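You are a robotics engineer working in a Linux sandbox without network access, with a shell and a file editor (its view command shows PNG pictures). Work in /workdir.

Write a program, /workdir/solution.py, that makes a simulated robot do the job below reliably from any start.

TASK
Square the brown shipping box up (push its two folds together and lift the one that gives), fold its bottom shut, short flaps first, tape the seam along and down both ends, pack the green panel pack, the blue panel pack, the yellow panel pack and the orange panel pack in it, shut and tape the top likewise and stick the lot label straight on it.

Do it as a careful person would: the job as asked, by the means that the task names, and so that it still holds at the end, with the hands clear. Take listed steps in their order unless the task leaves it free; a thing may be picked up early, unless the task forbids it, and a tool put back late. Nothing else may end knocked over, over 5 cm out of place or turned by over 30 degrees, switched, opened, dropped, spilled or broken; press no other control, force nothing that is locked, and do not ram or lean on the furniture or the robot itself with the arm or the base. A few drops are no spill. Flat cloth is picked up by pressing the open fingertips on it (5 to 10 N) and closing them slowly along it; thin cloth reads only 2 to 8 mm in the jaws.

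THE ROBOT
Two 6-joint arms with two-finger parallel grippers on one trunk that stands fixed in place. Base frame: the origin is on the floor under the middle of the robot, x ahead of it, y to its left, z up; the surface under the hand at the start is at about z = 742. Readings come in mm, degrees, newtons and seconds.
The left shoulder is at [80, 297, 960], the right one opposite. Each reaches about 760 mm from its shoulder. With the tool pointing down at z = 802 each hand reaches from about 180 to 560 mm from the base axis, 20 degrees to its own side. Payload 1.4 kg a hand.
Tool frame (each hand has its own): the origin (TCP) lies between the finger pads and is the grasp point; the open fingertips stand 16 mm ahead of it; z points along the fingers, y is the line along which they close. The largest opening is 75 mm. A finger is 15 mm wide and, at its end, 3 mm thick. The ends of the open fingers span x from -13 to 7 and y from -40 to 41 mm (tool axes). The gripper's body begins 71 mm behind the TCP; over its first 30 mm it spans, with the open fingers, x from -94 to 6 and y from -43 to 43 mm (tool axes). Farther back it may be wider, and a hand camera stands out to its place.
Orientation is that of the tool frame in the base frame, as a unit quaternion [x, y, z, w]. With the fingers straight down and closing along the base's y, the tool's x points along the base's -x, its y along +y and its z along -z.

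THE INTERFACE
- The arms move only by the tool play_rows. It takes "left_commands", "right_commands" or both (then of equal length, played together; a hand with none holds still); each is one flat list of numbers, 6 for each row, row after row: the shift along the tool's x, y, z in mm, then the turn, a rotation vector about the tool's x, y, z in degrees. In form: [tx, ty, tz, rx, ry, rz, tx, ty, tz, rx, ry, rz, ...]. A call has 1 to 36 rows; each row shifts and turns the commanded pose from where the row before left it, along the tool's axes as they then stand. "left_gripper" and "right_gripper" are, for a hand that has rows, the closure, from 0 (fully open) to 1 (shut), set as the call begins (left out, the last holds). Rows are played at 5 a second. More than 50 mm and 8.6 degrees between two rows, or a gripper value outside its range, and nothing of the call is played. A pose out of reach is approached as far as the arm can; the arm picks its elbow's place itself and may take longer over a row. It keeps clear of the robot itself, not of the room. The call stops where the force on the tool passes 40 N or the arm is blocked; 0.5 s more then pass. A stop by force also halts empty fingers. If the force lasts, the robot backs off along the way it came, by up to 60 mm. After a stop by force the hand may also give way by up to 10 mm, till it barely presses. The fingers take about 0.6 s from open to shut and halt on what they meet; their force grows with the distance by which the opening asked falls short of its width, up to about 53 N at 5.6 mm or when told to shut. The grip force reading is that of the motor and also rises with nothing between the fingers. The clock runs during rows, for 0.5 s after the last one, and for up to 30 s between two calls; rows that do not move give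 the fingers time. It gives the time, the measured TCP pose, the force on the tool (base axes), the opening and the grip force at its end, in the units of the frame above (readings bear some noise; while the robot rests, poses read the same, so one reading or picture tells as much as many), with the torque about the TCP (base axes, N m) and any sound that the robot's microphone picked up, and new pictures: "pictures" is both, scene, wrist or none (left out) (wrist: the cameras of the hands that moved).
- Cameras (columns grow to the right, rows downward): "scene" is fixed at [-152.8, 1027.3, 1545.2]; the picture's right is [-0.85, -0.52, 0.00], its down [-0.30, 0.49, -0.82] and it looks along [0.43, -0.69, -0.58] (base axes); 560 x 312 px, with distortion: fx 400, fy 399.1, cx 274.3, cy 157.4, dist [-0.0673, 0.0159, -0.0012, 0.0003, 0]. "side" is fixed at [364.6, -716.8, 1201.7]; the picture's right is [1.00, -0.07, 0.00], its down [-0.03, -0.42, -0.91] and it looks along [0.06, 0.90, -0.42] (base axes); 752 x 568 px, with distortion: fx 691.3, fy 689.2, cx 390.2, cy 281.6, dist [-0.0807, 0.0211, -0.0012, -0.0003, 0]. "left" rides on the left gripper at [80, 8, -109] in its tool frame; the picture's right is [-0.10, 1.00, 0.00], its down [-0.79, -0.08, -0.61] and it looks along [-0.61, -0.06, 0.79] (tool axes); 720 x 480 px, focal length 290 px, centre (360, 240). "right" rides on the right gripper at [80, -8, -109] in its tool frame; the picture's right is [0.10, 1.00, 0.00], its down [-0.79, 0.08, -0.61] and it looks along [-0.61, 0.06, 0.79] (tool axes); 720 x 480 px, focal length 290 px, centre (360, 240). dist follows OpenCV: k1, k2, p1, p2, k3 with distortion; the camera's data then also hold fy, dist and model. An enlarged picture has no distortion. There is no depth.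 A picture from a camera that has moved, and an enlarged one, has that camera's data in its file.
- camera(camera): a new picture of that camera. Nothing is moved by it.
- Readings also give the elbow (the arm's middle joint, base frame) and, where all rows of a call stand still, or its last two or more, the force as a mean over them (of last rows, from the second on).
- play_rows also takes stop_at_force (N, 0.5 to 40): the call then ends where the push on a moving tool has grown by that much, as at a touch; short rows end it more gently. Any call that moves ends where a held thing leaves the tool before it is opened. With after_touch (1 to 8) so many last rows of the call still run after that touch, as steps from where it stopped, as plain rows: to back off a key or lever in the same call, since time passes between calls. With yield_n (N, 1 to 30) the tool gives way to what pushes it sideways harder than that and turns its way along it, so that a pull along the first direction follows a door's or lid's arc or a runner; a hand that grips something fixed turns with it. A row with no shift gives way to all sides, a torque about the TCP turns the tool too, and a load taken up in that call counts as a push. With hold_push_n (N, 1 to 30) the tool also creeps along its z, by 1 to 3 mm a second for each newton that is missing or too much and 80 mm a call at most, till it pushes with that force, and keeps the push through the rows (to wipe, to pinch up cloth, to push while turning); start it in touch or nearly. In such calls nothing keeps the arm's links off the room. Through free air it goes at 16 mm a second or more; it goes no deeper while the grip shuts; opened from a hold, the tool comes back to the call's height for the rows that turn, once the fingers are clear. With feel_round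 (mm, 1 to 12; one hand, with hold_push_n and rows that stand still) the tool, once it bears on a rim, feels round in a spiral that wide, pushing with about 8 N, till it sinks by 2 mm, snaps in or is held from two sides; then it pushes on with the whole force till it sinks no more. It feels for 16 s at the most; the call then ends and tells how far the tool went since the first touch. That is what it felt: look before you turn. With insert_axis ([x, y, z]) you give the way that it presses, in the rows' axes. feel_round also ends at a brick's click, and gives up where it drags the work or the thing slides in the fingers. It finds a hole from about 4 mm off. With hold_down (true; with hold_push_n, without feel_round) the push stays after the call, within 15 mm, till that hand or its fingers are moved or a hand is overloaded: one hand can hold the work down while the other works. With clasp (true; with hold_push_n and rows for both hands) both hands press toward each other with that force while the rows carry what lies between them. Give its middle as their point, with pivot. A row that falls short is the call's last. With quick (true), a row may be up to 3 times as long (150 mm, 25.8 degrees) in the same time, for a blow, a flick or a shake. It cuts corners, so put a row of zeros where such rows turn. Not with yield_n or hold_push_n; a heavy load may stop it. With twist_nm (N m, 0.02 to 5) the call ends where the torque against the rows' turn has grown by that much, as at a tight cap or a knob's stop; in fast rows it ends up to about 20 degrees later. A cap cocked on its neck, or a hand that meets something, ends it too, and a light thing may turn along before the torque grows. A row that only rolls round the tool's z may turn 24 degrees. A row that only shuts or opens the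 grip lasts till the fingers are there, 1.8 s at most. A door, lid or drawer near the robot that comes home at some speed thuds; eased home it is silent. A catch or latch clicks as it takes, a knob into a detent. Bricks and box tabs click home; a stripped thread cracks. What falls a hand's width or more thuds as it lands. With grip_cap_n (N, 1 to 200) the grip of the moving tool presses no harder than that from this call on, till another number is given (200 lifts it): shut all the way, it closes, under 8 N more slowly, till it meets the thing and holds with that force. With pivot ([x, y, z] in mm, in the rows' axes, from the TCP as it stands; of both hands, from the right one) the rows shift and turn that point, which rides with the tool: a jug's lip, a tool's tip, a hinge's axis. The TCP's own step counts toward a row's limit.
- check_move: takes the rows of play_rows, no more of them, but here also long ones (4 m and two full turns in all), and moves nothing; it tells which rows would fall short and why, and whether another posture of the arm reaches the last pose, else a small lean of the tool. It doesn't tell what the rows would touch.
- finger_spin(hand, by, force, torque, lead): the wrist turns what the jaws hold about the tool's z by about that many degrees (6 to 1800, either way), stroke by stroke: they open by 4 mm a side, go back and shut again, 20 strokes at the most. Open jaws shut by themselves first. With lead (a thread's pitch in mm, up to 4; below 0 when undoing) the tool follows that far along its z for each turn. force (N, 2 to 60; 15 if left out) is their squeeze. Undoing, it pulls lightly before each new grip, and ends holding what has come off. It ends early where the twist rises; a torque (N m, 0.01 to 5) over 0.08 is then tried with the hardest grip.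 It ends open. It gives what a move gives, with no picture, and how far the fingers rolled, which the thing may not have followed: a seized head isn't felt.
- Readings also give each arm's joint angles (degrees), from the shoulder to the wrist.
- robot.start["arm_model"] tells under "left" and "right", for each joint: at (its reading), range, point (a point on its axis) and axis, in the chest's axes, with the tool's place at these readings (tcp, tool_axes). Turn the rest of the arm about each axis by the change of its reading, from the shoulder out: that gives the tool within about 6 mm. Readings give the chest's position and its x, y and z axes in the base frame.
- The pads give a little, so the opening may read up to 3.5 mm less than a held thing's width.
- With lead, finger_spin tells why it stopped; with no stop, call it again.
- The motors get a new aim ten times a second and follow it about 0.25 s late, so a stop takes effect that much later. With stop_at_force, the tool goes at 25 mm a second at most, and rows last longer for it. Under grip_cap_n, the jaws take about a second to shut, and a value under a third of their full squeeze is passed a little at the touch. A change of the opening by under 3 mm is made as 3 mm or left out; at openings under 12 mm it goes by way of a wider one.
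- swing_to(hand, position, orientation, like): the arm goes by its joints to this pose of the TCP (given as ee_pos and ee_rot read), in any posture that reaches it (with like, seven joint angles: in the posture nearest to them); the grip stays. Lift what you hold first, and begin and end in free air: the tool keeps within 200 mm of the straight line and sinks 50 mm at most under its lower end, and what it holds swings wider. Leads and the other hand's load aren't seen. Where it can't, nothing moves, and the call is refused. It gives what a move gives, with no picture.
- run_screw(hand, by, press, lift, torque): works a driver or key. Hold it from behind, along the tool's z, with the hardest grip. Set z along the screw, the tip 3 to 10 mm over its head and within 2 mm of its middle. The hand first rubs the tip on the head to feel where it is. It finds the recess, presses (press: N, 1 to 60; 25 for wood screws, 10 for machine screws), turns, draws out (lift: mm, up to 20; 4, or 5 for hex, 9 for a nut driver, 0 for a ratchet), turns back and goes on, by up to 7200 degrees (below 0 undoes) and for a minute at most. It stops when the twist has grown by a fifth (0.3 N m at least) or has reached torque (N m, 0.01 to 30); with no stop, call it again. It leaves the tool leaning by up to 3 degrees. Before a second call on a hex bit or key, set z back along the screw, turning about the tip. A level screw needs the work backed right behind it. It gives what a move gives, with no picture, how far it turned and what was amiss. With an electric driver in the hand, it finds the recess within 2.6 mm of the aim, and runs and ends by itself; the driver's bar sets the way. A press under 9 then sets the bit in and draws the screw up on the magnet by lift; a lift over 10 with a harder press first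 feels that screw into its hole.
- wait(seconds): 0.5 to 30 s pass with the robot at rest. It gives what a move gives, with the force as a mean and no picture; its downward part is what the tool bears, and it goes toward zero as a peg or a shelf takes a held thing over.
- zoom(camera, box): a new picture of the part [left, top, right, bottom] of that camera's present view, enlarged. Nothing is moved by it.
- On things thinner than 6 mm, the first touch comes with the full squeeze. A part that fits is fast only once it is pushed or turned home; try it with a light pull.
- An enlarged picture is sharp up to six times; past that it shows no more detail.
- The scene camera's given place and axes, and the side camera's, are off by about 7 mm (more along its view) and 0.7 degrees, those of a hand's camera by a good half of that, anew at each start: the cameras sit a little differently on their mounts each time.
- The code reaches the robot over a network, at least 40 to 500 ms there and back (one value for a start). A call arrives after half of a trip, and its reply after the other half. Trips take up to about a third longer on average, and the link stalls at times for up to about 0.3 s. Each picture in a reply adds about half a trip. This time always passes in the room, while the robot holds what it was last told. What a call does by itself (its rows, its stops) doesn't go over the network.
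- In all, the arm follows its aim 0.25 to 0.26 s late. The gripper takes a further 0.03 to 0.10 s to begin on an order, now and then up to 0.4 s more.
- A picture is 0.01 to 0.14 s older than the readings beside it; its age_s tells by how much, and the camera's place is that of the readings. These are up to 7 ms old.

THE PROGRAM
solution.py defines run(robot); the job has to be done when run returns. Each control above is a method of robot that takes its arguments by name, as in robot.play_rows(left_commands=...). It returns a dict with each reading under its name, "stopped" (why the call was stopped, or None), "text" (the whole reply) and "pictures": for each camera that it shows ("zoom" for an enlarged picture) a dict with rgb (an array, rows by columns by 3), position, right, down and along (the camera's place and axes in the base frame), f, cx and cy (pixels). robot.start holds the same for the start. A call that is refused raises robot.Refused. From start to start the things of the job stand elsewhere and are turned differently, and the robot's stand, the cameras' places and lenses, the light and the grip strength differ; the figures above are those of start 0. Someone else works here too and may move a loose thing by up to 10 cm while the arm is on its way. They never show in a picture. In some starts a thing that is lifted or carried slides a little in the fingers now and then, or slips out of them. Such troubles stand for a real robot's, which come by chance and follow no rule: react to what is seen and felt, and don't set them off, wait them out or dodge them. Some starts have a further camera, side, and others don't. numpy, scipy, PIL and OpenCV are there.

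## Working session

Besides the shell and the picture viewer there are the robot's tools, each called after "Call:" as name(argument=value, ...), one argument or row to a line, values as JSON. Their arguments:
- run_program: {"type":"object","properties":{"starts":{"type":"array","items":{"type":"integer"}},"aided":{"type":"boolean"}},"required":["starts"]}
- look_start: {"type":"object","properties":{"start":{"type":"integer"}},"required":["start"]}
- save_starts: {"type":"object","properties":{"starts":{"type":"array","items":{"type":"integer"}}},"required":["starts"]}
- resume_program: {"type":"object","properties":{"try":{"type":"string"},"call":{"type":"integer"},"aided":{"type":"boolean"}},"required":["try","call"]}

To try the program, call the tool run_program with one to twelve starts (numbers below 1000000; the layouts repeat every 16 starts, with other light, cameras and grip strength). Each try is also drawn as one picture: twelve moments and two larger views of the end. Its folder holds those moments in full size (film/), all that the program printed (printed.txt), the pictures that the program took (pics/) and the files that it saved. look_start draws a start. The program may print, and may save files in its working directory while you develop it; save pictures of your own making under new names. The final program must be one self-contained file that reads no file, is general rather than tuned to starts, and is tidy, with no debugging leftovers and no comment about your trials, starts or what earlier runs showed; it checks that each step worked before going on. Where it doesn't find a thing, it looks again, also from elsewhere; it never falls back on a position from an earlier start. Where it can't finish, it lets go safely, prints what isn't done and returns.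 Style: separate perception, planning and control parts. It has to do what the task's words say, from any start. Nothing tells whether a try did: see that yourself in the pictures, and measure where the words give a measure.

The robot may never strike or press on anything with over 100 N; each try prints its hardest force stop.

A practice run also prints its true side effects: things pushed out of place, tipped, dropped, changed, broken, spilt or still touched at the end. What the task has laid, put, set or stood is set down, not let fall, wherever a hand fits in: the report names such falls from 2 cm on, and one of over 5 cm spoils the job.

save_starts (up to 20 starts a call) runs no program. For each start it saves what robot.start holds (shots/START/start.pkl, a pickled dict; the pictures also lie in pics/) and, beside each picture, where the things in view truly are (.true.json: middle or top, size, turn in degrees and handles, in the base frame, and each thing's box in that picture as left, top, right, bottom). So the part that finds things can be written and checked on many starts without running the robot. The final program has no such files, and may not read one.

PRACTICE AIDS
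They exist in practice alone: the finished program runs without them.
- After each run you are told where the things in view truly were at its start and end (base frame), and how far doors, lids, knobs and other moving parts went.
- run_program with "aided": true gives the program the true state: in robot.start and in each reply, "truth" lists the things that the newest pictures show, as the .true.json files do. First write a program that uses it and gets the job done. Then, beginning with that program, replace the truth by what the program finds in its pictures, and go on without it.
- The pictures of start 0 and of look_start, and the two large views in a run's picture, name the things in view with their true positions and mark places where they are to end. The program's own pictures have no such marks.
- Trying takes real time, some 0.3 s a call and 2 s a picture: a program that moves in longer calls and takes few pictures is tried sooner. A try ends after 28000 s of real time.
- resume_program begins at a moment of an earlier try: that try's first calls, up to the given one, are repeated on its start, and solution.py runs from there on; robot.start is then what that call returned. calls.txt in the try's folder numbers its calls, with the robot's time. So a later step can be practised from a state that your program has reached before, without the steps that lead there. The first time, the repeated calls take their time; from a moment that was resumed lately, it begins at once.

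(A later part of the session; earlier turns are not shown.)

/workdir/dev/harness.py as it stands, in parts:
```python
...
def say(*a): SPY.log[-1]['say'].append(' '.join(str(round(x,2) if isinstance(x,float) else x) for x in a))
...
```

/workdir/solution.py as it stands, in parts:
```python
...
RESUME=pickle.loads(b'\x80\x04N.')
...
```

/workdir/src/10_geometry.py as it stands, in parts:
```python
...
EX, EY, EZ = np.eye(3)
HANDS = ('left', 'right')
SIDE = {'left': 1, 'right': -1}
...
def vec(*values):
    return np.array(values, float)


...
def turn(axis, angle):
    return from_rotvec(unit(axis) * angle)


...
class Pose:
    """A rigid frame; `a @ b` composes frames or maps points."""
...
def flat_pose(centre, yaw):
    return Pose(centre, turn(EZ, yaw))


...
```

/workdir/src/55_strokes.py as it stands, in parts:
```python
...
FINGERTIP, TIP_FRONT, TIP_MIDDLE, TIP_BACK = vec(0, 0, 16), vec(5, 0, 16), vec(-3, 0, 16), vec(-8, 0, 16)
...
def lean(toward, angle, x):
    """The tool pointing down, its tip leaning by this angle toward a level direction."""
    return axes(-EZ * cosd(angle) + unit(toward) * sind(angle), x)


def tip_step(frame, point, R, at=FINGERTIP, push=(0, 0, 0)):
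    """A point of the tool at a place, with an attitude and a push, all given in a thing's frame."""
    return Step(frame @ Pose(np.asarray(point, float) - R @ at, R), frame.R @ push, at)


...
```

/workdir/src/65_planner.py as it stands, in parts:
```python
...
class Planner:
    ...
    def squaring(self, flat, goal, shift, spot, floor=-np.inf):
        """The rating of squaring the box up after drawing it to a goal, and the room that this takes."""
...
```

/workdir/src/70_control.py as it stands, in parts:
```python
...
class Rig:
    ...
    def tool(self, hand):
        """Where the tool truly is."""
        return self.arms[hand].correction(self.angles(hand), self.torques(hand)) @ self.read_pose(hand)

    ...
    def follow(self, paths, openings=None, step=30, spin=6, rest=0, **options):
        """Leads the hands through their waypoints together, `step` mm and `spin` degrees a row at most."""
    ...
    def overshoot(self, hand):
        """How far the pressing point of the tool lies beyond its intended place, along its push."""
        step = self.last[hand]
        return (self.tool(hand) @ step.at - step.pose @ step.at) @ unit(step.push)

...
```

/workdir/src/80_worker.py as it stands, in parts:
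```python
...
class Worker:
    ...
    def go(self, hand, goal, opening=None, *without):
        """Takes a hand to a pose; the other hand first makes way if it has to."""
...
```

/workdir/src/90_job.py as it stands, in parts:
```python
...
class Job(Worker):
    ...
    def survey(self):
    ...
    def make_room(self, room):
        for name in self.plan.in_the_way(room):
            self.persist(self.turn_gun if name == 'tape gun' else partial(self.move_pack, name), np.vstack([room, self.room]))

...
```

```bash
cd /workdir && cat > dev/x1.py <<'E'
def tflat():
    t=SPY.truth['box inside']; return flat_pose((*t['top'][:2],742),t['yaw'])@Pose((0,44.5,0))
def main(job):
    if not RESUME: job.survey()
    SPY.step=1; rig=job.rig; SPY.camera(camera='scene'); job.make_room(job.plan.squaring(job.scene['box'].pose,job.scene['box'].pose,0,job.spot)[1]); say('STEP 1 x')
    def at(B,h,away,z,att,F=0,down=0):
        lam,roll,yaw=att; n=SIDE[h]*EX
        return tip_step(B,vec(-110 if h=='left' else 260,0,z)-n*away,turn(EZ,yaw*SIDE[h])@turn(EX,roll)@lean(n,lam,-EY),TIP_FRONT,n*F-EZ*down)
    for A,zs in ((dict(left=(30,12,15),right=(30,12,15)),(0,2,3,4,5,6,7)),(dict(left=(20,12,15),right=(25,12,15)),(0,2,4,6)),(dict(left=(45,12,0),right=(30,12,15)),(0,3,5,7))):
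        B=tflat(); job.scene['box'].pose=B
        for h in HANDS: job.go(h,at(B,h,15,25,A[h]),0)
        rig.follow({h:[at(B,h,15,0,A[h]),at(B,h,15,0,A[h],0,4)] for h in HANDS},step=7,rest=1)
        fl={h:-rig.overshoot(h) for h in HANDS}; print(A,[round(float(x),1) for x in fl.values()])
        for zr in zs:
            B=tflat(); Z=dict(left=fl['left'],right=fl['right']+zr); D=dict(left=1,right=0)
            rig.follow({h:[at(B,h,12,Z[h],A[h],0,D[h])] for h in HANDS},step=7)
            o='z%d'%zr
            for F in (1,5,5,8,11,14,18,22,26):
                rig.follow({h:[at(B,h,2,Z[h]+(18 if h=='right' and o.count(':')>1 else 0),A[h],F,D[h])] for h in HANDS},step=4)
                T=SPY.truth; o+=' %d:%.0f'%(F,T['box right wall']['now'])
                if o.count(':')<3: o+='(%.1f)'%((rig.tool('right')@TIP_FRONT)[2]-742-fl['right'])
                if o.count(':')==3: o+='[%.0f]'%(T['box right wall']['centre'][2]-746)
                if T['box right wall']['now']>5.5 or rig.overshoot('left')+rig.overshoot('right')>12: break
            print(o,'ov %.0f %.0f'%(rig.overshoot('left'),rig.overshoot('right')))
            rig.follow({h:[at(B,h,2,Z[h],A[h],4),at(B,h,2,Z[h],A[h]),at(B,h,15,Z[h],A[h])] for h in HANDS},step=7)
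            if SPY.truth['box right wall']['now']>2.3: print('rest',SPY.truth['box right wall']['now'])
E
./build.py 62_32@1 dev/x1.py
```

```text
resume 062_start32 call 57 step 1
```

```bash
cd /workdir && ls && wc -l src/*.py && cat dev/x1.py
```

```text
build.py
dev
old
pics
runs
shots
solution.py
src
start0
tools
view
   131 src/10_geometry.py
   105 src/20_arm.py
   117 src/25_things.py
    88 src/30_view.py
   192 src/40_calibration.py
   125 src/45_fitting.py
    76 src/47_scene.py
   233 src/55_strokes.py
   104 src/60_clearance.py
   249 src/65_planner.py
   175 src/70_control.py
   160 src/80_worker.py
   355 src/90_job.py
  2110 total
def tflat():
    t=SPY.truth['box inside']; return flat_pose((*t['top'][:2],742),t['yaw'])@Pose((0,44.5,0))
def main(job):
    if not RESUME: job.survey()
    SPY.step=1; rig=job.rig; SPY.camera(camera='scene'); job.make_room(job.plan.squaring(job.scene['box'].pose,job.scene['box'].pose,0,job.spot)[1]); say('STEP 1 x')
    def at(B,h,away,z,att,F=0,down=0):
        lam,roll,yaw=att; n=SIDE[h]*EX
        return tip_step(B,vec(-110 if h=='left' else 260,0,z)-n*away,turn(EZ,yaw*SIDE[h])@turn(EX,roll)@lean(n,lam,-EY),TIP_FRONT,n*F-EZ*down)
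    for A,zs in ((dict(left=(30,12,15),right=(30,12,15)),(0,2,3,4,5,6,7)),(dict(left=(20,12,15),right=(25,12,15)),(0,2,4,6)),(dict(left=(45,12,0),right=(30,12,15)),(0,3,5,7))):
        B=tflat(); job.scene['box'].pose=B
        for h in HANDS: job.go(h,at(B,h,15,25,A[h]),0)
        rig.follow({h:[at(B,h,15,0,A[h]),at(B,h,15,0,A[h],0,4)] for h in HANDS},step=7,rest=1)
        fl={h:-rig.overshoot(h) for h in HANDS}; print(A,[round(float(x),1) for x in fl.values()])
        for zr in zs:
            B=tflat(); Z=dict(left=fl['left'],right=fl['right']+zr); D=dict(left=1,right=0)
            rig.follow({h:[at(B,h,12,Z[h],A[h],0,D[h])] for h in HANDS},step=7)
            o='z%d'%zr
            for F in (1,5,5,8,11,14,18,22,26):
                rig.follow({h:[at(B,h,2,Z[h]+(18 if h=='right' and o.count(':')>1 else 0),A[h],F,D[h])] for h in HANDS},step=4)
                T=SPY.truth; o+=' %d:%.0f'%(F,T['box right wall']['now'])
                if o.count(':')<3: o+='(%.1f)'%((rig.tool('right')@TIP_FRONT)[2]-742-fl['right'])
                if o.count(':')==3: o+='[%.0f]'%(T['box right wall']['centre'][2]-746)
                if T['box right wall']['now']>5.5 or rig.overshoot('left')+rig.overshoot('right')>12: break
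            print(o,'ov %.0f %.0f'%(rig.overshoot('left'),rig.overshoot('right')))
            rig.follow({h:[at(B,h,2,Z[h],A[h],4),at(B,h,2,Z[h],A[h]),at(B,h,15,Z[h],A[h])] for h in HANDS},step=7)
            if SPY.truth['box right wall']['now']>2.3: print('rest',SPY.truth['box right wall']['now'])
```

Call:
resume_program(
  try="062_start32",
  call=57,
  aided=true,
)

```text
start 32: the program ran to its end; ended at 157 s after 24 calls; force stops 1, the hardest at 40 N; side effects: none; picture: runs/063_start32/film.png
truly, at the start (base frame, mm): brown shipping box middle [430.0, 105.0, 744.0], turned -94.0 degrees; green panel pack middle [298.0, 418.0, 760.0], turned -43.0 degrees; brown shipping box inside top [385.0, 108.0, 820.0], turned -94.0 degrees; blue panel pack middle [335.0, 299.0, 760.0], turned 27.0 degrees; yellow panel pack middle [322.0, -218.0, 761.0], turned -16.0 degrees; orange panel pack middle [494.0, -202.0, 760.0], turned 10.0 degrees; lot label middle [397.0, 425.0, 815.0], turned -84.0 degrees; brown shipping box left bottom flap middle [348.0, 147.0, 750.0], turned to 0.0 degrees (shut 90.0, open 0.0); brown shipping box back bottom flap middle [330.0, -38.0, 753.0], turned to 0.0 degrees (shut 90.0, open 0.0); brown shipping box front bottom flap middle [341.0, 112.0, 744.0], turned to 0.0 degrees (shut 90.0, open 0.0); brown shipping box right bottom flap middle [331.0, -73.0, 746.0], turned to -0.0 degrees (shut 90.0, open 0.0); brown shipping box left wall middle [433.0, 140.0, 750.0], turned to 2.0 degrees (shut 90.0, open 0.0); brown shipping box back wall middle [418.0, -44.0, 753.0], turned to 178.0 degrees (shut 90.0, open 0.0); brown shipping box right wall middle [415.0, -80.0, 746.0], turned to 2.0 degrees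 (shut 90.0, open 0.0); label feeder middle [434.0, 429.0, 777.0], turned -84.0 degrees; brown shipping box left top flap middle [517.0, 133.0, 750.0], turned to 0.0 degrees (shut 90.0, open 0.0)
truly, at the end (base frame, mm): brown shipping box middle [422.0, 78.0, 744.0], turned -93.0 degrees; green panel pack middle [298.0, 418.0, 760.0], turned -43.0 degrees; brown shipping box inside top [377.0, 80.0, 821.0], turned -93.0 degrees; blue panel pack middle [335.0, 299.0, 760.0], turned 27.0 degrees; yellow panel pack middle [322.0, -222.0, 760.0], turned -13.0 degrees; orange panel pack middle [498.0, -442.0, 760.0], turned -17.0 degrees; lot label middle [397.0, 425.0, 815.0], turned -84.0 degrees; brown shipping box left wall middle [424.0, 113.0, 750.0], turned to 2.0 degrees (shut 90.0, open 0.0); brown shipping box right wall middle [411.0, -107.0, 746.0], turned to 2.0 degrees (shut 90.0, open 0.0); brown shipping box right top flap middle [496.0, -112.0, 746.0], turned to -0.0 degrees (shut 90.0, open 0.0); brown shipping box left top flap middle [509.0, 108.0, 750.0], turned to -0.1 degrees (shut 90.0, open 0.0); brown shipping box left bottom flap middle [339.0, 118.0, 750.0], turned to 0.0 degrees (shut 90.0, open 0.0); brown shipping box back wall middle [413.0, -72.0, 753.0], turned to 178.0 degrees (shut 90.0, open 0.0); brown shipping box right bottom flap middle [326.0, -102.0, 746.0], turned to -0.0 degrees (shut 90.0, open 0.0); red tape gun middle [452.0, -331.0, 769.0], turned 6.0 degrees; brown shipping box back top flap middle [502.0, -77.0, 753.0], turned to 0.0 degrees (shut 90.0, open 0.0)
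truly, parts that move: brown shipping box left bottom flap turns from 90 (shut) to 0 (open) degrees: 0 at the start, 0 to 0 on the way, 0 at the end; brown shipping box back bottom flap turns from 90 (shut) to 0 (open) degrees: 0 at the start, -0.1 to 0 on the way, -0.1 at the end; brown shipping box front bottom flap turns from 90 (shut) to 0 (open) degrees: 0 at the start, 0 to 0 on the way, 0 at the end; brown shipping box right bottom flap turns from 90 (shut) to 0 (open) degrees: -0 at the start, -0 to -0 on the way, -0 at the end; brown shipping box left wall turns from 90 (shut) to 0 (open) degrees: 2 at the start, 2 to 6.4 on the way, 2 at the end; brown shipping box back wall turns from 90 (shut) to 0 (open) degrees: 178 at the start, 173.6 to 178 on the way, 178 at the end; brown shipping box right wall turns from 90 (shut) to 0 (open) degrees: 2 at the start, 2 to 6.4 on the way, 2 at the end; brown shipping box left top flap turns from 90 (shut) to 0 (open) degrees: 0 at the start, -0.1 to 0 on the way, -0.1 at the end
[61] {'left': (30, 12, 15), 'right': (30, 12, 15)} [3.6, 2.1]
[71] z0 1:2(0.4) 5:2(-0.0) 5:2[10] 8:2 11:2 14:2 18:2 22:2 26:2 ov 6 1
[81] EXC step 1 Setback('the left hand stopped short (stopped in row 5 (left hand): the force on the tool passed its
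[81] ['run:2181', 'main:2213', 'follow:1538', 'play:1497']
```

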